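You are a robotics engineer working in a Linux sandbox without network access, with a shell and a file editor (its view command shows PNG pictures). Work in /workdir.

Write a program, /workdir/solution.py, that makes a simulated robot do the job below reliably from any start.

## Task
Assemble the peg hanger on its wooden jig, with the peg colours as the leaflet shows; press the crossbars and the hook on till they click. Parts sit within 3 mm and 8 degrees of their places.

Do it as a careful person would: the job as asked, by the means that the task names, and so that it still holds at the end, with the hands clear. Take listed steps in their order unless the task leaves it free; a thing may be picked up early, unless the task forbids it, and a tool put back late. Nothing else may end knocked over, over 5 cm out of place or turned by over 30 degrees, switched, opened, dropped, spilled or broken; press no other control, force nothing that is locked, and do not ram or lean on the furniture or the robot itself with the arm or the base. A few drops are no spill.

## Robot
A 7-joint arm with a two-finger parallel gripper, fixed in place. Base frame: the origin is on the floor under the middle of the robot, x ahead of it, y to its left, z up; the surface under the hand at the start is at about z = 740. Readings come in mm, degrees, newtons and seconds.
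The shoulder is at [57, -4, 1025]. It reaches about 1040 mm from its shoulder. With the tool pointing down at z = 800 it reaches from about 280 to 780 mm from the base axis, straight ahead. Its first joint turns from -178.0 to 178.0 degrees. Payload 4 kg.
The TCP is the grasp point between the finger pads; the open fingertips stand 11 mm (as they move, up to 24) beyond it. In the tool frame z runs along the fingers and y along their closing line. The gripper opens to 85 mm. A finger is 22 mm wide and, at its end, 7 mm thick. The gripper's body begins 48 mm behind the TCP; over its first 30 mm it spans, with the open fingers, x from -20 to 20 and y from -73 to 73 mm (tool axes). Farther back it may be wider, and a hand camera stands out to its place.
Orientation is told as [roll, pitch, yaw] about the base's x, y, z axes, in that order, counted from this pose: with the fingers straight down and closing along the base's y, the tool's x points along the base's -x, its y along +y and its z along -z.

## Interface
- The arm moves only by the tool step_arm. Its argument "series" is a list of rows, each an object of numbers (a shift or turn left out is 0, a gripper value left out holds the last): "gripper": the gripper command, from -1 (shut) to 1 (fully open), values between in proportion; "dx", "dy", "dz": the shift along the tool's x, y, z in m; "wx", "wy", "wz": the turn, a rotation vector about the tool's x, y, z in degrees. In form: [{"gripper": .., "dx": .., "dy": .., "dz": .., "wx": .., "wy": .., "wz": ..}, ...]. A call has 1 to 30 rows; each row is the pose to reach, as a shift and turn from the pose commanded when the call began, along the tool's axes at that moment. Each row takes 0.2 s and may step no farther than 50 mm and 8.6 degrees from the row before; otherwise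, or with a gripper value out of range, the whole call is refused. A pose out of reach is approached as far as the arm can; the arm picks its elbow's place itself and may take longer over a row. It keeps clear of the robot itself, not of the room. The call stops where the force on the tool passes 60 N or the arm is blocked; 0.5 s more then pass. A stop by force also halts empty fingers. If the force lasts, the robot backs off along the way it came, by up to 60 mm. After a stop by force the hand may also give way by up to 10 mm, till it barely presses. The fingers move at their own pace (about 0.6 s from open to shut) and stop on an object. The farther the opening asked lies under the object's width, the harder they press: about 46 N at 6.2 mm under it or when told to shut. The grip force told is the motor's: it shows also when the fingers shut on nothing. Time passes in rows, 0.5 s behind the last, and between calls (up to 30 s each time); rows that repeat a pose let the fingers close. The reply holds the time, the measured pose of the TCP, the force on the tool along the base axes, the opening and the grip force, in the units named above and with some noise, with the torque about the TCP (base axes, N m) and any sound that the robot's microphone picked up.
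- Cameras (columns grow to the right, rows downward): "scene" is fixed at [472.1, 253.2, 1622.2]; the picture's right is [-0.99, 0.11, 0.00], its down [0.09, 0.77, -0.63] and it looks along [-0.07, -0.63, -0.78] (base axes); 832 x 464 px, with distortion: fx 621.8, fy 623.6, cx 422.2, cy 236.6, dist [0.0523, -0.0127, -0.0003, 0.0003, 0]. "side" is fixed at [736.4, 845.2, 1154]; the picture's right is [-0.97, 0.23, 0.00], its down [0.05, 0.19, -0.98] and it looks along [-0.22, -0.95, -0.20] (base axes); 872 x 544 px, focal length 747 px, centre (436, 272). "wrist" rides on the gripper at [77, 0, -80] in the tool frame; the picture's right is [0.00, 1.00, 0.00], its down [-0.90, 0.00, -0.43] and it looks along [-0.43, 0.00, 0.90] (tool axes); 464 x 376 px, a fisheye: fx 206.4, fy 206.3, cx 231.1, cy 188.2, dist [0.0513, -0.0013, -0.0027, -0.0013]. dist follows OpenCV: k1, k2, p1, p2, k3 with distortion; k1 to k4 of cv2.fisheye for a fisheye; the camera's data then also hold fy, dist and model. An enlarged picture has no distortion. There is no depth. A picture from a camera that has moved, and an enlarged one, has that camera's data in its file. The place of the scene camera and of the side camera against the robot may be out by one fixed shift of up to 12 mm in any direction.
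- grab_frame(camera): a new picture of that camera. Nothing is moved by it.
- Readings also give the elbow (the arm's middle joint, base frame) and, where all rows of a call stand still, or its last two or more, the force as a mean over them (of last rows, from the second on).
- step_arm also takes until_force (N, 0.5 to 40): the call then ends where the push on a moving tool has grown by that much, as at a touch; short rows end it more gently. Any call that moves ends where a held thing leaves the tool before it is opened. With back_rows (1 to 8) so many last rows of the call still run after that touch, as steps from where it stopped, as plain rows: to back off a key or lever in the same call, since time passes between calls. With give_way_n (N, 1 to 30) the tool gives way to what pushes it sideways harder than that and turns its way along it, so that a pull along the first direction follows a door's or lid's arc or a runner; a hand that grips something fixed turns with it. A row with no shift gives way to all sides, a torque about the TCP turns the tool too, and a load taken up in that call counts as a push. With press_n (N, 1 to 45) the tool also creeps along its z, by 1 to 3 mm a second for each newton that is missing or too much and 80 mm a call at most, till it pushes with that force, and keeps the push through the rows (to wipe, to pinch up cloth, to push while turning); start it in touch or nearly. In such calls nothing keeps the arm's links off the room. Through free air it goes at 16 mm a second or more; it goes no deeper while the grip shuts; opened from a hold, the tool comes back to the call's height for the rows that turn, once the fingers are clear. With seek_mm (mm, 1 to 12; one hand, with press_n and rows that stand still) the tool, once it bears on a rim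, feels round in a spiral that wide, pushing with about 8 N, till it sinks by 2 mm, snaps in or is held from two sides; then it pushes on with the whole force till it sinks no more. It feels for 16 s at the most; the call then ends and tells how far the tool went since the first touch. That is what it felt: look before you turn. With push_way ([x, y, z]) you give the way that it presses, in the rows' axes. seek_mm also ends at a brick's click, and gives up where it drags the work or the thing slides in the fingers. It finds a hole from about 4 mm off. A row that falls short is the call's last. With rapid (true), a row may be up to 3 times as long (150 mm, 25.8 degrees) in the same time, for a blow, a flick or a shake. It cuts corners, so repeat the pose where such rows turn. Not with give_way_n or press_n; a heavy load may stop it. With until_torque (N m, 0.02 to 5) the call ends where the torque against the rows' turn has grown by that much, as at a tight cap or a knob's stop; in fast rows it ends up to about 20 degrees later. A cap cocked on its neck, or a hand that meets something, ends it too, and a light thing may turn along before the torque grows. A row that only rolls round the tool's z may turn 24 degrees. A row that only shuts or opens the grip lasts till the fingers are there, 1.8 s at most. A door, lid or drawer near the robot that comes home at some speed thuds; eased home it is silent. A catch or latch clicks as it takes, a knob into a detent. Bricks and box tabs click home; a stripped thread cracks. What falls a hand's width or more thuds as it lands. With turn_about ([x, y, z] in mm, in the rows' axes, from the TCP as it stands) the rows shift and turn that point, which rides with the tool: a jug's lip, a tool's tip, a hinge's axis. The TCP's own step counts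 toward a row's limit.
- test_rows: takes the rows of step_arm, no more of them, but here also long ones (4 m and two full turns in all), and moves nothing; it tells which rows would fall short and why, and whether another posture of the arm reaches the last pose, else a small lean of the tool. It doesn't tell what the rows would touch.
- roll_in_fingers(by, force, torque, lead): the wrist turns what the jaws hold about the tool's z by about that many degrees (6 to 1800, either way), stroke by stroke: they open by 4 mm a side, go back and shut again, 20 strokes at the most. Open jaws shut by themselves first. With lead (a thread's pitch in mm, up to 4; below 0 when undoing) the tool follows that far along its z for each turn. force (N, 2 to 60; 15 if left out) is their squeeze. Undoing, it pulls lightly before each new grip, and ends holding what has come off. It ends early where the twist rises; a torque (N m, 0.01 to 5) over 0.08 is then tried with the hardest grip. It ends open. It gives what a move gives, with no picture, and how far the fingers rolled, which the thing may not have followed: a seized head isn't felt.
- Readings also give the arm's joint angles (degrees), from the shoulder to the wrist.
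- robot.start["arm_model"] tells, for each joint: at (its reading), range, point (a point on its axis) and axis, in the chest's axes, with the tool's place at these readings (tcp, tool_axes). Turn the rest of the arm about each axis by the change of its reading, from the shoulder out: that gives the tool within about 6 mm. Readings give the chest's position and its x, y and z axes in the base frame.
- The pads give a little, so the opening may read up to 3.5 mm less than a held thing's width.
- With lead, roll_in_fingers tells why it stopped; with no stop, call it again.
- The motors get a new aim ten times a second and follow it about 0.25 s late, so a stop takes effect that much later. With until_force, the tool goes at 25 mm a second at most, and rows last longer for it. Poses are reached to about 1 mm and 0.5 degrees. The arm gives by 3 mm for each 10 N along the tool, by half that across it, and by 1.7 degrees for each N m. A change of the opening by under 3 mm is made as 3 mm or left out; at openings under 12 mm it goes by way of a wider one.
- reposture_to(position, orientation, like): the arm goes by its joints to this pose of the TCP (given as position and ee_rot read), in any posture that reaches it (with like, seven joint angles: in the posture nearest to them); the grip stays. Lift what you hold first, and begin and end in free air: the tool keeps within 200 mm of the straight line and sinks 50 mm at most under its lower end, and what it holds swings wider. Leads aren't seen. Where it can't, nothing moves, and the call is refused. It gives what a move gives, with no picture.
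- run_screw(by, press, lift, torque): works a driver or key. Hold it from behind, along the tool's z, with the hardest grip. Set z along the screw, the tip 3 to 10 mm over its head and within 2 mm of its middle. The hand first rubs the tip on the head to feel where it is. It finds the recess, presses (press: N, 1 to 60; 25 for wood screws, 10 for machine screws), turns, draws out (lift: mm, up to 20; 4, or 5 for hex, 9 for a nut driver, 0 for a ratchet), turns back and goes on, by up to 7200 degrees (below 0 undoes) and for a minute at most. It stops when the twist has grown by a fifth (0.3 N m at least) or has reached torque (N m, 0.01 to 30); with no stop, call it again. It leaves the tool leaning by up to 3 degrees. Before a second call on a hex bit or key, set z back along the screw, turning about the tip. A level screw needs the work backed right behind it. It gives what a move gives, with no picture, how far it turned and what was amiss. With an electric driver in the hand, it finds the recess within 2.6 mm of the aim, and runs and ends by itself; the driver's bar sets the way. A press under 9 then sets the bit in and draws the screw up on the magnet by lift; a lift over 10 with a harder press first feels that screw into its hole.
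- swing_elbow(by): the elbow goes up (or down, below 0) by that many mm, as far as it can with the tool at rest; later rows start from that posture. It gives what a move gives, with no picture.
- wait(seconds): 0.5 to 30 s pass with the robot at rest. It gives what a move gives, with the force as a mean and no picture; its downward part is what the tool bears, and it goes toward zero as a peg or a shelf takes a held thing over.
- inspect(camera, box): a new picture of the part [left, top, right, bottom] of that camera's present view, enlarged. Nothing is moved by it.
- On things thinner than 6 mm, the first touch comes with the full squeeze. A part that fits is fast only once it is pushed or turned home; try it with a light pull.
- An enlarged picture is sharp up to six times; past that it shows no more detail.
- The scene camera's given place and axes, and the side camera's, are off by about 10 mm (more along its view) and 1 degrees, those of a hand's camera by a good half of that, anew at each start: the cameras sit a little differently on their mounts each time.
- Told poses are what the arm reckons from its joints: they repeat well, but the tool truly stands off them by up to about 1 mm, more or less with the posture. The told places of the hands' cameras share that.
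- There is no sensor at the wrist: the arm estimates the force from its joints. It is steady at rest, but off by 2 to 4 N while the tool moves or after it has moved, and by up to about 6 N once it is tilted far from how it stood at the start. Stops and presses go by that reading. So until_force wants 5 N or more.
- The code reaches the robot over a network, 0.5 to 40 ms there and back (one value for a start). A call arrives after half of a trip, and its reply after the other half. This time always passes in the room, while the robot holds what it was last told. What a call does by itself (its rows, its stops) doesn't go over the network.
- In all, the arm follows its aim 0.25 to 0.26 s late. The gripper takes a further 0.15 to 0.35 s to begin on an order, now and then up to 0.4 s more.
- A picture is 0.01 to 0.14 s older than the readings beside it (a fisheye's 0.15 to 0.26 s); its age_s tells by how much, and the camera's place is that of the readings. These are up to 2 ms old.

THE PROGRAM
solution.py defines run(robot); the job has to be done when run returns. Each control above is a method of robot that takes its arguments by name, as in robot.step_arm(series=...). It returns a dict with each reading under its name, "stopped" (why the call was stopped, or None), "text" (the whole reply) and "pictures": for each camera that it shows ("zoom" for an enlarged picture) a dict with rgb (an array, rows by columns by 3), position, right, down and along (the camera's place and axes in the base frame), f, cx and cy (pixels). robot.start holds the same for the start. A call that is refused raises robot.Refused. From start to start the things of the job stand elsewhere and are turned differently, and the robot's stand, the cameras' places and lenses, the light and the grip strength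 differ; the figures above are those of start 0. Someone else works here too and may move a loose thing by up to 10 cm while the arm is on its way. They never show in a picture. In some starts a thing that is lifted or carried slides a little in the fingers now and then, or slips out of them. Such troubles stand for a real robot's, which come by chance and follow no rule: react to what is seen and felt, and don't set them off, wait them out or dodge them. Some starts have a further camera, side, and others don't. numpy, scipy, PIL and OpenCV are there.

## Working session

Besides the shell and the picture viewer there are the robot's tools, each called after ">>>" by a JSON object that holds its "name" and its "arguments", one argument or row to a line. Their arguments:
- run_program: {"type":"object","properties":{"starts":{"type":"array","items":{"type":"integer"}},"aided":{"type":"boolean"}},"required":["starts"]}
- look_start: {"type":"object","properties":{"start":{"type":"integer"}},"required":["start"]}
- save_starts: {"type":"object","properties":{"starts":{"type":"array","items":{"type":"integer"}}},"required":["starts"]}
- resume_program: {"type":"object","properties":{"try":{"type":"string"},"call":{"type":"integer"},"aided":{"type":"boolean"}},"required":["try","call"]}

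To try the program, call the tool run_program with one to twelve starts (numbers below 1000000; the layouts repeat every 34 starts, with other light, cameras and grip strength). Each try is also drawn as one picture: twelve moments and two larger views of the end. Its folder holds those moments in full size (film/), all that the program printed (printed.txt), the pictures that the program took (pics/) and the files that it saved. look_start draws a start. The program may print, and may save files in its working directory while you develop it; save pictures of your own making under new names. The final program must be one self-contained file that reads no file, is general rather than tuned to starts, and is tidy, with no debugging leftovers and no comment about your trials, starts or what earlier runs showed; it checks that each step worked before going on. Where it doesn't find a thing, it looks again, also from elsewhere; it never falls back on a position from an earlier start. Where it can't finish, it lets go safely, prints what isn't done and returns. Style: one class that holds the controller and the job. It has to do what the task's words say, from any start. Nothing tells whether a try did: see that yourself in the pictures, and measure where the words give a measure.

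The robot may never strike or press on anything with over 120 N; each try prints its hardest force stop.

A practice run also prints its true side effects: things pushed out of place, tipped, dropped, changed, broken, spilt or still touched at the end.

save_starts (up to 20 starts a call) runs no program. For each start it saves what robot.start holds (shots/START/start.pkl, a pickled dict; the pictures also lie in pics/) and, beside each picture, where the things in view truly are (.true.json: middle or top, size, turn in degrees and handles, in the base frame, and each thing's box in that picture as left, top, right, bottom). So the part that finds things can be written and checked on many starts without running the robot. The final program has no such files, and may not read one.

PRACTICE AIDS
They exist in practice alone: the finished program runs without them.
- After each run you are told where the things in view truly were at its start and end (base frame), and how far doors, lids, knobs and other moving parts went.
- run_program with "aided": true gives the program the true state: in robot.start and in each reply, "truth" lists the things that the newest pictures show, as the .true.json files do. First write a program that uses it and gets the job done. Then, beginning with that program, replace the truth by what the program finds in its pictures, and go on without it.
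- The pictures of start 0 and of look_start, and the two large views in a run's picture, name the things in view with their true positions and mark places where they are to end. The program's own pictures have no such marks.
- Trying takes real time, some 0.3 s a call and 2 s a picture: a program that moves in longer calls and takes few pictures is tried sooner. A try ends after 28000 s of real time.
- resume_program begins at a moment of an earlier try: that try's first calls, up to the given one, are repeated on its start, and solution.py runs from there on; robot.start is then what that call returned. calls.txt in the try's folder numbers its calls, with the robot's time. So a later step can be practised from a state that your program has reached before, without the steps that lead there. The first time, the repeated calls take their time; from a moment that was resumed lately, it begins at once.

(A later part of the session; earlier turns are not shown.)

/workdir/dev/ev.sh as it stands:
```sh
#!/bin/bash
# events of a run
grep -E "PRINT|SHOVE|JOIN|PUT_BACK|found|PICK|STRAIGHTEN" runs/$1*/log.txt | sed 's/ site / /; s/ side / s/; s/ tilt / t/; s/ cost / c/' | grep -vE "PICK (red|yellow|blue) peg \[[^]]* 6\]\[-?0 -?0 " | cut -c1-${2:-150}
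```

```bash
cd /workdir && sed -n 112,175p runs/075_start411/log.txt | grep -vE "step[0-9]+  " | cut -c1-165 | head -36; echo; sed -n 404,411p runs/075_start412/log.txt | cut -c1-170
```

```text
#60  fit65 spine v1 sup 0.93 [1.5 0.2 29.1][-0.1 -179.8 -0.3] d [0 0.3 0.4] [-0 0 -0]
#61  fit66 jig v1 sup 0.80 [0.2 -0.4 0][0.1 0.1 -0] d [0.3 -0.5 0] [0.1 0.1 -0]
#65  step9 uf [1.2 -0.5 103.3] psi 0 lean 19 err [-0.4 0.2 0.2] 0.4 F [2 1 2] op 15.9  
#66  step8 uf [1.3 -1.2 99.2] psi 0 lean 20 err [-0.4 -0.4 2.6] 0.1 F [1 2 6] op 15.9  
#66   in at [-0.4 -0.4 0.1][-0 0 0.1]
#68  step3 g24 [1.3 -1.2 98.1] psi 0 lean 20 err [0 -0 0.4] 0.0 F [1 1 2] op 24.1  
#70  fit67 spine v1 sup 0.95 [0 -0.4 69.4][0 0.3 0] d [-0.2 0.1 -0.6] [-0 0.2 0]
#70 PICK crossbar [167.9 57.8 -0][-0 0 81.7] site [0 0 4] w 19 side 1 tilt 0 0 0 cost 0 -> [75 0 80][0 0 90]
#71  step19 g29 [167.7 58.6 96.7] psi 82 lean 0 err [-0.2 0.8 0.8] 0.4 F [1 1 1] op 28.7  
#72  fit68 crossbar v1 sup 0.99 [168.1 57.4 0][-0 -0 81.7] d [0.2 -0.4 0] [0 -0 -0]
#74  step18 uf [167.7 56.7 25.6] psi 82 lean 0 err [-0.4 -0.6 -0.3] 0.3 F [1 2 1] op 28.7  
#75  step3 g0 [167.7 56.7 25.9] psi 82 lean 0 err [-0.4 -0.6 0] 0.3 F [1 1 1] op 19.1  
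#76 INSERT crossbar
#78  fit69 crossbar v1 sup 0.67 [-0.9 0.1 22.9][0.5 179.3 0.3] d [-0.2 0.2 -3] [0 -0.8 -0.3]
#79  fit70 spine v1 sup 0.82 [-0.9 -0.9 70][-0 0 -0] d [-0.9 -0.9 -0] [-0 0 -0]
#81  step9 uf [74.6 -1.1 117.9] psi 90 lean 1 err [0.3 0.4 -0] 0.2 F [2 2 2] op 19.1  
#82  step12 uf [74.8 -1.5 113.3] psi 90 lean 1 err [0.2 -0.4 12.9] 0.2 F [3 2 2] op 19.1 stopped in row 6: the force on the tool chang ["stopped in row 6: the force 
#85  fit71 crossbar v1 sup 0.36 [-1.2 0.3 23.2][0.5 179.7 -0.3] d [-0.5 0 0.3] [-0 -0.1 0]
#86  fit100 spine v1 sup 0.87 [-0.8 -0.9 70][-0 0 -0] d [-0.8 -0.9 -0] [-0 0 -0]
#88  step9 uf [74.3 -1.4 117.2] psi 90 lean 3 err [-0 0.3 0] 0.3 F [0 0 1] op 19.1  
#89  step12 uf [74.3 -1.8 113.3] psi 90 lean 3 err [0 -0.4 13.6] 0.3 F [1 1 2] op 19.1 stopped in row 5: the force on the tool chang ["stopped in row 5: the force on
#92  fit101 crossbar v1 sup 0.45 [-0.3 0.2 22.6][-0.5 -179.9 0.1] d [0.4 0.1 0.4] [0 0.1 -0.1]
#93  fit130 spine v1 sup 0.87 [-0.9 -0.7 70][0 0 -0] d [-0.9 -0.7 -0] [0 0 -0]
#95  step9 uf [74.9 -0.4 115.6] psi 90 lean 5 err [-0.3 -0.2 -0] 0.4 F [1 2 1] op 19.1  
#96  step12 uf [74.8 -0.1 113.4] psi 90 lean 5 err [-0.2 0.2 15.3] 0.4 F [0 2 2] op 19.1 stopped in row 5: the force on the tool chang ["stopped in row 5: the force 
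#99  fit131 crossbar v1 sup 0.91 [0.6 0.1 20.9][-0.3 -179.7 0.2] d [-0 0 0.2] [-0 0.3 -0]
#100  fit132 spine v1 sup 0.94 [-0.7 -0.6 70][0 0 -0.1] d [-0.7 -0.6 -0] [0 0 -0.1]
#102  step9 uf [73.6 -0.7 116] psi 90 lean 5 err [0.2 -0.4 0.1] 0.4 F [0 2 2] op 19.1  
#103  step12 uf [73.4 -0.9 113.3] psi 90 lean 5 err [-0.1 -0 14.9] 0.3 F [0 2 3] op 19.1 stopped in row 5: the force on the tool chang ["stopped in row 5: the force 
#106  fit133 crossbar v1 sup 0.91 [0.1 0 20.9][-0.2 -179.7 -0.4] d [-0.4 0 -0] [-0 0.3 0]
#107  fit134 spine v1 sup 0.86 [-0.7 -0.8 70][0 0 -0.1] d [-0.7 -0.8 -0] [0 0 -0.1]
#110  step9 uf [74.5 0.2 115.7] psi 90 lean 4 err [0.1 0.1 -0.1] 0.3 F [0 1 3] op 19.1  
#111  step12 uf [74.5 -0.1 113] psi 90 lean 4 err [-0 -0.3 14.7] 0.3 F [0 1 2] op 18.8 stopped in row 5: the force on the tool chang ["stopped in row 5: the force on
#114  fit135 crossbar v1 sup 0.91 [-0.1 0.2 21.3][-0.1 -179.7 0.3] d [-0.1 -0 0.4] [-0 0.3 0.1]
#115  fit136 spine v1 sup 0.83 [-0.7 -0.7 70][0 0 -0] d [-0.7 -0.7 -0] [0 0 -0]
#117  step9 uf [74.4 -1.5 116.4] psi 90 lean 5 err [-0 0.5 0.2] 0.4 F [1 0 1] op 18.8  

#182  step11  [1.2 -0.2 131.3] psi 90 lean 4 err [0.5 -0.6 -0.5] 0.2 F [0 0 0] op 19.1  
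#183  step3  [0.8 0.7 131.4] psi 90 lean 4 err [0.7 -0.6 -0.4] 0.5 F [0 0 0] op 19.1  
#184  fit284 crossbar v1 sup 0.00 [1.3 0.1 16.8][179.6 0.2 -0.4] d [0 0 0] [-0 -0 -0]
#185  fit313 spine v1 sup 0.91 [0.3 -0.5 70][0 -0 0.1] d [0.3 -0.5 -0] [0 -0 0.1]
#186  step5  [0.7 -10.2 119.4] psi 90 lean 11 err [0.3 -0.4 4.5] 0.2 F [-1 2 6] op 19.1  
#187  step3  [0.7 -10.2 119.4] psi 90 lean 11 err [0.3 -0.4 4.5] 0.3 F [-2 3 12] op 19.1  
#188  step3  [0.7 -10.2 119.4] psi 90 lean 11 err [0.3 -0.4 4.5] 0.4 F [-1 3 17] op 19.1  
PRINT the arm does not reach its aim
```

>>> {"name": "run_program", "arguments": {
  "starts": [413,418,419,420,421,422,423,424]
}}

```text
start 413: the program ran to its end; ended at 1052 s after 566 calls; force stops 0; side effects: none; picture: runs/076_start413/film.png
truly, at the start (base frame, mm): hanger spine middle [655.0, -220.0, 754.0], turned -42.0 degrees; red peg middle [237.0, -590.0, 779.0], turned -135.0 degrees; red peg middle [237.0, -534.0, 779.0], turned -135.0 degrees; red peg middle [209.0, -675.0, 779.0], turned -135.0 degrees; red peg middle [209.0, -619.0, 779.0], turned -135.0 degrees; yellow peg middle [152.0, -619.0, 779.0], turned -135.0 degrees; yellow peg middle [293.0, -590.0, 779.0], turned -135.0 degrees; yellow peg middle [209.0, -562.0, 779.0], turned -135.0 degrees; yellow peg middle [237.0, -647.0, 779.0], turned -135.0 degrees; blue peg middle [265.0, -619.0, 779.0], turned -135.0 degrees; blue peg middle [180.0, -590.0, 779.0], turned -135.0 degrees; blue peg middle [265.0, -562.0, 779.0], turned -135.0 degrees; blue peg middle [180.0, -647.0, 779.0], turned -135.0 degrees; white crossbar middle [523.0, -334.0, 744.0], turned -146.0 degrees; white crossbar middle [586.0, -292.0, 744.0], turned -134.0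 degrees; white crossbar middle [620.0, -265.0, 744.0], turned -137.0 degrees
truly, at the end (base frame, mm): hanger spine middle [432.0, -467.0, 824.0], turned -135.0 degrees; red peg middle [509.0, -437.0, 805.0], turned -135.0 degrees; red peg middle [533.0, -462.0, 805.0], turned -136.0 degrees; red peg middle [461.0, -391.0, 805.0], turned -137.0 degrees; red peg middle [437.0, -366.0, 805.0], turned 45.0 degrees; yellow peg middle [408.0, -444.0, 805.0], turned -134.0 degrees; yellow peg middle [480.0, -515.0, 805.0], turned -135.0 degrees; yellow peg middle [455.0, -490.0, 805.0], turned -135.0 degrees; yellow peg middle [384.0, -419.0, 805.0], turned 45.0 degrees; blue peg middle [402.0, -543.0, 805.0], turned -135.0 degrees; blue peg middle [356.0, -496.0, 805.0], turned -135.0 degrees; blue peg middle [427.0, -568.0, 805.0], turned -134.0 degrees; blue peg middle [331.0, -472.0, 805.0], turned -135.0 degrees; white crossbar middle [485.0, -414.0, 824.0], turned -135.0 degrees; white crossbar middle [379.0, -520.0, 824.0], turned -135.0 degrees; white crossbar middle [432.0, -467.0, 824.0], turned -135.0 degrees
the arm was stopped on its way (stopped in row 2: the held thing left the tool; the commanded pose is now the measured one)
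TESTDROP red peg [-38 50 114]
the arm was stopped on its way (test)
TESTDROP yellow peg [-76 38 114]
the arm was stopped on its way (test)
The hanger is assembled.
calls 566 cpu 114 clock 1051.8

start 418: the program ran to its end; ended at 1295 s after 700 calls; force stops 0; side effects: none; picture: runs/076_start418/film.png
truly, at the start (base frame, mm): hanger spine middle [770.0, -324.0, 754.0], turned 96.0 degrees; red peg middle [237.0, -590.0, 779.0], turned -135.0 degrees; red peg middle [237.0, -534.0, 779.0], turned -135.0 degrees; red peg middle [209.0, -675.0, 779.0], turned -135.0 degrees; red peg middle [209.0, -619.0, 779.0], turned -135.0 degrees; yellow peg middle [152.0, -619.0, 779.0], turned -135.0 degrees; yellow peg middle [294.0, -590.0, 779.0], turned -135.0 degrees; yellow peg middle [209.0, -562.0, 779.0], turned -135.0 degrees; yellow peg middle [237.0, -647.0, 779.0], turned -135.0 degrees; blue peg middle [265.0, -619.0, 779.0], turned -135.0 degrees; blue peg middle [181.0, -590.0, 779.0], turned -135.0 degrees; blue peg middle [265.0, -562.0, 779.0], turned -135.0 degrees; blue peg middle [181.0, -647.0, 779.0], turned -135.0 degrees; white crossbar middle [559.0, -357.0, 744.0], turned -124.0 degrees; white crossbar middle [607.0, -311.0, 744.0], turned -135.0 degrees; white crossbar middle [483.0, -250.0, 744.0], turned 142.0 degrees
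truly, at the end (base frame, mm): hanger spine middle [431.0, -467.0, 824.0], turned 45.0 degrees; red peg middle [507.0, -437.0, 805.0], turned -134.0 degrees; red peg middle [532.0, -461.0, 805.0], turned -135.0 degrees; red peg middle [436.0, -366.0, 805.0], turned 45.0 degrees; red peg middle [460.0, -390.0, 805.0], turned -135.0 degrees; yellow peg middle [383.0, -419.0, 805.0], turned -135.0 degrees; yellow peg middle [479.0, -515.0, 805.0], turned -135.0 degrees; yellow peg middle [455.0, -490.0, 805.0], turned -134.0 degrees; yellow peg middle [408.0, -444.0, 805.0], turned -134.0 degrees; blue peg middle [402.0, -543.0, 805.0], turned -135.0 degrees; blue peg middle [355.0, -497.0, 805.0], turned -138.0 degrees; blue peg middle [426.0, -568.0, 805.0], turned -136.0 degrees; blue peg middle [329.0, -472.0, 805.0], turned -134.0 degrees; white crossbar middle [431.0, -467.0, 824.0], turned -135.0 degrees; white crossbar middle [378.0, -520.0, 824.0], turned -135.0 degrees; white crossbar middle [484.0, -414.0, 824.0], turned 45.0 degrees
TESTDROP spine [13 -0 158]
the arm was stopped on its way (test)
the spine is not where it should be
TESTDROP crossbar [116 42 115]
the arm was stopped on its way (test)
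TESTDROP red peg [-91 36 114]
the arm was stopped on its way (test)
the hook is not where it should be
the hook cannot be made out in the fingers
The hanger is assembled.
calls 700 cpu 170 clock 1294.9

start 419: the program ran to its end; ended at 2176 s after 1040 calls; force stops 0; side effects: none; picture: runs/076_start419/film.png
truly, at the start (base frame, mm): hanger spine middle [731.0, -212.0, 754.0], turned -44.0 degrees; red peg middle [272.0, -555.0, 779.0], turned -135.0 degrees; red peg middle [272.0, -498.0, 779.0], turned -135.0 degrees; red peg middle [244.0, -640.0, 779.0], turned -135.0 degrees; red peg middle [244.0, -583.0, 779.0], turned -135.0 degrees; yellow peg middle [188.0, -583.0, 779.0], turned -135.0 degrees; yellow peg middle [329.0, -555.0, 779.0], turned -135.0 degrees; yellow peg middle [244.0, -527.0, 779.0], turned -135.0 degrees; yellow peg middle [272.0, -612.0, 779.0], turned -135.0 degrees; blue peg middle [301.0, -583.0, 779.0], turned -135.0 degrees; blue peg middle [216.0, -555.0, 779.0], turned -135.0 degrees; blue peg middle [301.0, -527.0, 779.0], turned -135.0 degrees; blue peg middle [216.0, -612.0, 779.0], turned -135.0 degrees; white crossbar middle [425.0, -337.0, 744.0], turned 139.0 degrees; white crossbar middle [536.0, -274.0, 744.0], turned -128.0 degrees; white crossbar middle [617.0, -236.0, 744.0], turned 69.0 degrees
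truly, at the end (base frame, mm): hanger spine middle [467.0, -431.0, 824.0], turned -135.0 degrees; red peg middle [544.0, -401.0, 805.0], turned -135.0 degrees; red peg middle [568.0, -426.0, 805.0], turned -135.0 degrees; red peg middle [472.0, -330.0, 805.0], turned 45.0 degrees; red peg middle [497.0, -355.0, 805.0], turned -135.0 degrees; yellow peg middle [419.0, -383.0, 805.0], turned -135.0 degrees; yellow peg middle [516.0, -479.0, 805.0], turned -135.0 degrees; yellow peg middle [491.0, -455.0, 805.0], turned -135.0 degrees; yellow peg middle [444.0, -408.0, 805.0], turned -135.0 degrees; blue peg middle [391.0, -461.0, 805.0], turned -135.0 degrees; blue peg middle [462.0, -532.0, 805.0], turned -135.0 degrees; blue peg middle [366.0, -436.0, 805.0], turned 45.0 degrees; blue peg middle [438.0, -507.0, 805.0], turned -135.0 degrees; white crossbar middle [520.0, -378.0, 824.0], turned -135.0 degrees; white crossbar middle [467.0, -431.0, 824.0], turned -135.0 degrees; white crossbar middle [414.0, -484.0, 824.0], turned 45.0 degrees
TESTDROP red peg [-1 42 114]
the arm was stopped on its way (test)
TESTDROP blue peg [-75 -50 114]
the arm was stopped on its way (test)
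the fingers met something near the spine
the blue peg is not where it should be
TESTDROP hook [89 26 115]
the arm was stopped on its way (test)
the hook is not where it should be
the arm was stopped on its way (stopped in row 3: the held thing left the tool; the commanded pose is now the measured one)
The hanger is assembled.
calls 1040 cpu 447 clock 2176.4

start 420: the program ran to its end; ended at 1045 s after 554 calls; force stops 0; side effects: none; picture: runs/076_start420/film.png
truly, at the start (base frame, mm): hanger spine middle [735.0, -242.0, 754.0], turned -64.0 degrees; red peg middle [272.0, -626.0, 779.0], turned -135.0 degrees; red peg middle [272.0, -569.0, 779.0], turned -135.0 degrees; red peg middle [244.0, -711.0, 779.0], turned -135.0 degrees; red peg middle [244.0, -654.0, 779.0], turned -135.0 degrees; yellow peg middle [188.0, -654.0, 779.0], turned -135.0 degrees; yellow peg middle [329.0, -626.0, 779.0], turned -135.0 degrees; yellow peg middle [244.0, -597.0, 779.0], turned -135.0 degrees; yellow peg middle [273.0, -682.0, 779.0], turned -135.0 degrees; blue peg middle [301.0, -654.0, 779.0], turned -135.0 degrees; blue peg middle [216.0, -626.0, 779.0], turned -135.0 degrees; blue peg middle [301.0, -597.0, 779.0], turned -135.0 degrees; blue peg middle [216.0, -682.0, 779.0], turned -135.0 degrees; white crossbar middle [591.0, -378.0, 744.0], turned -135.0 degrees; white crossbar middle [626.0, -343.0, 744.0], turned -135.0 degrees; white crossbar middle [661.0, -307.0, 744.0], turned -135.0 degrees
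truly, at the end (base frame, mm): hanger spine middle [467.0, -502.0, 824.0], turned -135.0 degrees; red peg middle [543.0, -473.0, 805.0], turned -136.0 degrees; red peg middle [569.0, -497.0, 805.0], turned -135.0 degrees; red peg middle [472.0, -401.0, 805.0], turned -135.0 degrees; red peg middle [497.0, -426.0, 805.0], turned -135.0 degrees; yellow peg middle [444.0, -479.0, 805.0], turned -135.0 degrees; yellow peg middle [515.0, -550.0, 805.0], turned -134.0 degrees; yellow peg middle [490.0, -526.0, 805.0], turned -135.0 degrees; yellow peg middle [419.0, -454.0, 805.0], turned -134.0 degrees; blue peg middle [391.0, -532.0, 805.0], turned -135.0 degrees; blue peg middle [438.0, -579.0, 805.0], turned 45.0 degrees; blue peg middle [463.0, -603.0, 805.0], turned -135.0 degrees; blue peg middle [366.0, -507.0, 805.0], turned -134.0 degrees; white crossbar middle [414.0, -555.0, 824.0], turned 45.0 degrees; white crossbar middle [467.0, -502.0, 824.0], turned -135.0 degrees; white crossbar middle [520.0, -449.0, 824.0], turned -135.0 degrees
TESTDROP crossbar [50 0 115]
the arm was stopped on its way (test)
TESTDROP yellow peg [-225 89 114]
the arm was stopped on its way (test)
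TESTDROP blue peg [-75 50 114]
the arm was stopped on its way (test)
The hanger is assembled.
calls 554 cpu 128 clock 1045.1

start 421: the program ran to its end; ended at 1034 s after 548 calls; force stops 0; side effects: none; picture: runs/076_start421/film.png
truly, at the start (base frame, mm): hanger spine middle [672.0, -111.0, 754.0], turned 152.0 degrees; red peg middle [237.0, -520.0, 779.0], turned -135.0 degrees; red peg middle [237.0, -463.0, 779.0], turned -135.0 degrees; red peg middle [209.0, -604.0, 779.0], turned -135.0 degrees; red peg middle [209.0, -548.0, 779.0], turned -135.0 degrees; yellow peg middle [152.0, -548.0, 779.0], turned -135.0 degrees; yellow peg middle [294.0, -520.0, 779.0], turned -135.0 degrees; yellow peg middle [209.0, -491.0, 779.0], turned -135.0 degrees; yellow peg middle [237.0, -576.0, 779.0], turned -135.0 degrees; blue peg middle [265.0, -548.0, 779.0], turned -135.0 degrees; blue peg middle [181.0, -520.0, 779.0], turned -135.0 degrees; blue peg middle [265.0, -491.0, 779.0], turned -135.0 degrees; blue peg middle [181.0, -576.0, 779.0], turned -135.0 degrees; white crossbar middle [506.0, -267.0, 744.0], turned -129.0 degrees; white crossbar middle [565.0, -234.0, 744.0], turned -130.0 degrees; white crossbar middle [588.0, -183.0, 744.0], turned -134.0 degrees
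truly, at the end (base frame, mm): hanger spine middle [432.0, -396.0, 824.0], turned 45.0 degrees; red peg middle [436.0, -296.0, 805.0], turned -135.0 degrees; red peg middle [533.0, -391.0, 805.0], turned -135.0 degrees; red peg middle [461.0, -320.0, 805.0], turned -135.0 degrees; red peg middle [508.0, -367.0, 805.0], turned -135.0 degrees; yellow peg middle [384.0, -348.0, 805.0], turned -135.0 degrees; yellow peg middle [480.0, -444.0, 805.0], turned -135.0 degrees; yellow peg middle [455.0, -419.0, 805.0], turned -135.0 degrees; yellow peg middle [409.0, -373.0, 805.0], turned -136.0 degrees; blue peg middle [402.0, -473.0, 805.0], turned -135.0 degrees; blue peg middle [356.0, -426.0, 805.0], turned -134.0 degrees; blue peg middle [427.0, -497.0, 805.0], turned -134.0 degrees; blue peg middle [331.0, -401.0, 805.0], turned -135.0 degrees; white crossbar middle [485.0, -343.0, 824.0], turned -135.0 degrees; white crossbar middle [432.0, -396.0, 824.0], turned -135.0 degrees; white crossbar middle [379.0, -449.0, 824.0], turned -135.0 degrees
TESTDROP crossbar [167 16 114]
the arm was stopped on its way (test)
TESTDROP red peg [75 -50 104]
the arm was stopped on its way (test)
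the arm was stopped on its way (stopped in row 7: the held thing left the tool; the commanded pose is now the measured one)
The hanger is assembled.
calls 548 cpu 185 clock 1034.2

start 422: the program ran to its end; ended at 2082 s after 1045 calls; force stops 0; side effects: none; picture: runs/076_start422/film.png
truly, at the start (base frame, mm): hanger spine middle [646.0, -101.0, 754.0], turned 137.0 degrees; red peg middle [237.0, -449.0, 779.0], turned -135.0 degrees; red peg middle [237.0, -392.0, 779.0], turned -135.0 degrees; red peg middle [209.0, -534.0, 779.0], turned -135.0 degrees; red peg middle [209.0, -477.0, 779.0], turned -135.0 degrees; yellow peg middle [152.0, -477.0, 779.0], turned -135.0 degrees; yellow peg middle [293.0, -449.0, 779.0], turned -135.0 degrees; yellow peg middle [209.0, -421.0, 779.0], turned -135.0 degrees; yellow peg middle [237.0, -506.0, 779.0], turned -135.0 degrees; blue peg middle [265.0, -477.0, 779.0], turned -135.0 degrees; blue peg middle [180.0, -449.0, 779.0], turned -135.0 degrees; blue peg middle [265.0, -421.0, 779.0], turned -135.0 degrees; blue peg middle [180.0, -506.0, 779.0], turned -135.0 degrees; white crossbar middle [318.0, -291.0, 744.0], turned -22.0 degrees; white crossbar middle [549.0, -140.0, 744.0], turned -128.0 degrees; white crossbar middle [626.0, -131.0, 744.0], turned -135.0 degrees
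truly, at the end (base frame, mm): hanger spine middle [432.0, -326.0, 824.0], turned -135.0 degrees; red peg middle [533.0, -321.0, 805.0], turned -136.0 degrees; red peg middle [462.0, -249.0, 805.0], turned -136.0 degrees; red peg middle [508.0, -297.0, 805.0], turned -135.0 degrees; red peg middle [436.0, -224.0, 805.0], turned -134.0 degrees; yellow peg middle [455.0, -349.0, 805.0], turned -135.0 degrees; yellow peg middle [434.0, -323.0, 754.0], turned -4.0 degrees; yellow peg middle [408.0, -302.0, 805.0], turned -135.0 degrees; yellow peg middle [480.0, -373.0, 805.0], turned -134.0 degrees; blue peg middle [402.0, -402.0, 805.0], turned -135.0 degrees; blue peg middle [355.0, -356.0, 805.0], turned -135.0 degrees; blue peg middle [426.0, -427.0, 805.0], turned -135.0 degrees; blue peg middle [330.0, -330.0, 805.0], turned -135.0 degrees; white crossbar middle [485.0, -273.0, 824.0], turned 45.0 degrees; white crossbar middle [432.0, -326.0, 824.0], turned -135.0 degrees; white crossbar middle [379.0, -379.0, 824.0], turned -135.0 degrees
the arm was stopped on its way (stopped in row 6: the held thing left the tool; the commanded pose is now the measured one)
the arm was stopped on its way (stopped in row 6: the held thing left the tool; the commanded pose is now the measured one)
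there is no way to take the hook
TESTDROP crossbar [236 -0 114]
the arm was stopped on its way (test)
the crossbar does not click with this face up
TESTDROP red peg [75 -50 114]
the arm was stopped on its way (test)
LOST hook
the fingers have missed the red peg
the red peg is not where it should be
the arm was stopped on its way (stopped in row 4: the held thing left the tool; the commanded pose is now the measured one)
TESTDROP yellow peg [-37 -38 114]
the arm was stopped on its way (test)
LOST yellow peg
Not done: yellow peg, hook
calls 1045 cpu 524 clock 2082.3

start 423: the program ran to its end; ended at 1727 s after 874 calls; force stops 0; side effects: none; picture: runs/076_start423/film.png
truly, at the start (base frame, mm): hanger spine middle [789.0, -200.0, 754.0], turned 132.0 degrees; red peg middle [308.0, -520.0, 779.0], turned -135.0 degrees; red peg middle [308.0, -463.0, 779.0], turned -135.0 degrees; red peg middle [280.0, -604.0, 779.0], turned -135.0 degrees; red peg middle [280.0, -548.0, 779.0], turned -135.0 degrees; yellow peg middle [223.0, -548.0, 779.0], turned -135.0 degrees; yellow peg middle [364.0, -520.0, 779.0], turned -135.0 degrees; yellow peg middle [280.0, -491.0, 779.0], turned -135.0 degrees; yellow peg middle [308.0, -576.0, 779.0], turned -135.0 degrees; blue peg middle [336.0, -548.0, 779.0], turned -135.0 degrees; blue peg middle [251.0, -520.0, 779.0], turned -135.0 degrees; blue peg middle [336.0, -491.0, 779.0], turned -135.0 degrees; blue peg middle [251.0, -576.0, 779.0], turned -135.0 degrees; white crossbar middle [440.0, -287.0, 744.0], turned 160.0 degrees; white crossbar middle [582.0, -230.0, 744.0], turned -138.0 degrees; white crossbar middle [659.0, -215.0, 744.0], turned -124.0 degrees
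truly, at the end (base frame, mm): hanger spine middle [502.0, -396.0, 824.0], turned 45.0 degrees; red peg middle [508.0, -295.0, 805.0], turned -136.0 degrees; red peg middle [603.0, -392.0, 805.0], turned -136.0 degrees; red peg middle [532.0, -320.0, 805.0], turned -135.0 degrees; red peg middle [578.0, -367.0, 805.0], turned -135.0 degrees; yellow peg middle [479.0, -373.0, 805.0], turned -135.0 degrees; yellow peg middle [454.0, -347.0, 805.0], turned -135.0 degrees; yellow peg middle [550.0, -445.0, 805.0], turned -136.0 degrees; yellow peg middle [525.0, -420.0, 805.0], turned -135.0 degrees; blue peg middle [401.0, -401.0, 805.0], turned -135.0 degrees; blue peg middle [472.0, -473.0, 805.0], turned -136.0 degrees; blue peg middle [497.0, -498.0, 805.0], turned -136.0 degrees; blue peg middle [425.0, -426.0, 805.0], turned -135.0 degrees; white crossbar middle [555.0, -343.0, 824.0], turned -135.0 degrees; white crossbar middle [449.0, -449.0, 824.0], turned -135.0 degrees; white crossbar middle [502.0, -396.0, 824.0], turned -135.0 degrees
TESTDROP red peg [-150 24 114]
the arm was stopped on its way (test)
the red peg is out of sight
the red peg is out of sight
TESTDROP blue peg [-225 9 114]
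the arm was stopped on its way (test)
the fingers have missed the blue peg
The hanger is assembled.
calls 874 cpu 271 clock 1727.0

start 424: the program ran to its end; ended at 1450 s after 757 calls; force stops 0; side effects: none; picture: runs/076_start424/film.png
truly, at the start (base frame, mm): hanger spine middle [736.0, -247.0, 754.0], turned -41.0 degrees; red peg middle [308.0, -590.0, 779.0], turned -135.0 degrees; red peg middle [308.0, -534.0, 779.0], turned -135.0 degrees; red peg middle [279.0, -675.0, 779.0], turned -135.0 degrees; red peg middle [279.0, -619.0, 779.0], turned -135.0 degrees; yellow peg middle [223.0, -619.0, 779.0], turned -135.0 degrees; yellow peg middle [364.0, -590.0, 779.0], turned -135.0 degrees; yellow peg middle [279.0, -562.0, 779.0], turned -135.0 degrees; yellow peg middle [308.0, -647.0, 779.0], turned -135.0 degrees; blue peg middle [336.0, -619.0, 779.0], turned -135.0 degrees; blue peg middle [251.0, -590.0, 779.0], turned -135.0 degrees; blue peg middle [336.0, -562.0, 779.0], turned -135.0 degrees; blue peg middle [251.0, -647.0, 779.0], turned -135.0 degrees; white crossbar middle [598.0, -347.0, 744.0], turned -117.0 degrees; white crossbar middle [646.0, -297.0, 744.0], turned -138.0 degrees; white crossbar middle [682.0, -268.0, 744.0], turned -136.0 degrees
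truly, at the end (base frame, mm): hanger spine middle [502.0, -467.0, 824.0], turned -135.0 degrees; red peg middle [578.0, -437.0, 805.0], turned -135.0 degrees; red peg middle [604.0, -461.0, 805.0], turned -134.0 degrees; red peg middle [506.0, -367.0, 805.0], turned -135.0 degrees; red peg middle [531.0, -391.0, 805.0], turned -135.0 degrees; yellow peg middle [525.0, -490.0, 805.0], turned -135.0 degrees; yellow peg middle [454.0, -419.0, 805.0], turned -135.0 degrees; yellow peg middle [550.0, -515.0, 805.0], turned -135.0 degrees; yellow peg middle [479.0, -444.0, 805.0], turned -135.0 degrees; blue peg middle [497.0, -569.0, 805.0], turned -135.0 degrees; blue peg middle [472.0, -543.0, 805.0], turned 45.0 degrees; blue peg middle [401.0, -472.0, 805.0], turned -132.0 degrees; blue peg middle [426.0, -497.0, 805.0], turned -135.0 degrees; white crossbar middle [555.0, -414.0, 824.0], turned -135.0 degrees; white crossbar middle [449.0, -520.0, 824.0], turned -135.0 degrees; white crossbar middle [502.0, -467.0, 824.0], turned -135.0 degrees
TESTDROP red peg [75 50 114]
the arm was stopped on its way (test)
TESTDROP yellow peg [-148 -2 114]
the arm was stopped on its way (test)
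TESTDROP blue peg [-75 -50 104]
the arm was stopped on its way (test)
the blue peg is not where it should be
The hanger is assembled.
calls 757 cpu 171 clock 1450.2
```

```bash
cd /workdir && bash dev/ev.sh 076_start422 150 | grep -v "found crossbar\|found spine" | head -50
```

```text
#20 STRAIGHTEN [-128 32 -99 104 8 75 72]
#40   found hook [8.9 -81.4 9.5][-71.3 75.4 -69.1]
#42 PICK hook [8.9 -81.4 9.5][-71.3 75.4 -69.1] [0 0 10] w 16 s1 t-20 0 0 c58 -> [-299 -166 9.5][-85.3 49.3 -45.1]
PRINT the arm was stopped on its way (stopped in row 6: the held thing left the tool; the commanded pose is now the measured one)
#67   found hook [10.4 -95.3 9.5][-76.6 67.1 -61.5]
#67 PICK hook [10.4 -95.3 9.5][-76.6 67.1 -61.5] [0 0 17] w 16 s-1 t10 0 0 c60 -> [-299 -166 9.5][-85.3 49.3 -45.1]
PRINT the arm was stopped on its way (stopped in row 6: the held thing left the tool; the commanded pose is now the measured one)
#139   found hook [-59.8 -132.4 66.3][39 -159.8 -30.1]
PRINT there is no way to take the hook
#178 STRAIGHTEN [-165 22 -145 121 27 57 -36]
#193 STRAIGHTEN [-160 20 -138 117 24 61 -32]
#206   found hook [-59.8 -132.2 66.8][38.9 -160 -29.7]
#206 PICK spine [310 6.1 -0][-0 -0 -88.3] [0 0 5] w 16 s-1 t0 0 0 c3 -> [0 0 70][0 0 0]
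#222 PICK crossbar [-55.7 104.5 0][-0 -0 -157.3] [0 0 4] w 19 s-1 t-4 0 0 c12 -> [75 0 80][-0 -0 -90]
#242 PICK crossbar [213.9 48.2 0][0 -0 97] [0 0 4] w 19 s1 t0 0 0 c0 -> [0 0 80][0 0 90]
#260 PICK crossbar [274.8 -0.2 -0][-0 -0 90] [0 0 4] w 19 s1 t0 0 0 c0 -> [-75 0 80][0 0 90]
PRINT TESTDROP crossbar [236 -0 114]
PRINT the arm was stopped on its way (test)
#336   found hook [-60.2 -132.7 66.8][38.9 -160.4 -30.5]
#336 PICK crossbar [255.9 1.8 0][-0 -0 -83.6] [0 0 4] w 19 s-1 t0 0 0 c0 -> [-75 0 80][-0 -0 -90]
#370 PICK crossbar [-76 -1 80.2][-0.2 -0.4 -89.9] [0 0 4] w 19 s-1 t0 0 0 c0 -> [252 12 0][-0 -0 -150]
#381 PICK crossbar [252.6 11.7 0][-0 -0 -150.1] [-74 0 4] w 19 s-1 t54 0 0 c66 -> [202 -16.9 80.9][-29.7 111 19.3]
PRINT the crossbar does not click with this face up
#466   found hook [-60.2 -132.9 66.6][39.1 -160.2 -30.7]
#466 PICK crossbar [247.9 9.2 -0][0 -0 30.3] [0 0 4] w 19 s1 t0 0 0 c0 -> [-75 0 80][0 0 90]
PRINT TESTDROP red peg [75 -50 114]
PRINT the arm was stopped on its way (test)
#600   found red peg [-157.6 0.6 4.7][80.3 13.6 37.4]
PRINT LOST hook
#600 PICK red peg [-157.6 0.6 4.7][80.3 13.6 37.4] [0 0 33] w 66 s1 t0 15 0 c95 -> [280.6 28.5 4][79.2 -45.7 -47.3]
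PRINT the fingers have missed the red peg
#639   found red peg [-143.3 -43.6 5][-74.2 62.2 78.1]
#639 PICK red peg [-143.3 -43.6 5][-74.2 62.2 78.1] [0 0 33] w 66 s-1 t0 15 0 c78 -> [219 12 5][0 87 0]
#690 PICK red peg [219.5 11.8 5][0.1 87 -0.1] [0 0 62] w 12 s-1 t-32 0 0 c40 -> [252 12 0][-0 -0 -150]
PRINT the red peg is not where it should be
#725   found red peg [283.8 23.5 5][113.5 19.3 -119.7]
#725 PICK red peg [283.8 23.5 5][113.5 19.3 -119.7] [0 0 62] w 12 s1 t0 0 0 c22 -> [219 12 5][0 87 0]
PRINT the arm was stopped on its way (stopped in row 4: the held thing left the tool; the commanded pose is now the measured one)
#737 STRAIGHTEN [52 4 83 103 10 80 -106]
#766   found red peg [209 -27.4 4.9][-14.7 86.1 15.4]
#766 PICK red peg [209 -27.4 4.9][-14.7 86.1 15.4] [0 0 62] w 12 s1 t32 0 0 c39 -> [252 12 0][-0 -0 -150]
#778 PICK red peg [252.3 11.6 0][-0 0 -149.9] [0 0 62] w 12 s1 t0 0 0 c0 -> [75 68 51][0 0 0]
PRINT TESTDROP yellow peg [-37 -38 114]
PRINT the arm was stopped on its way (test)
#842 STRAIGHTEN [-5 -13 24 114 10 64 -19]
#850 STRAIGHTEN [-40 -11 -2 114 2 63 -8]
PRINT LOST yellow peg
PRINT Not done: yellow peg, hook
PRINT calls 1045 cpu 524 clock 2082.3
```

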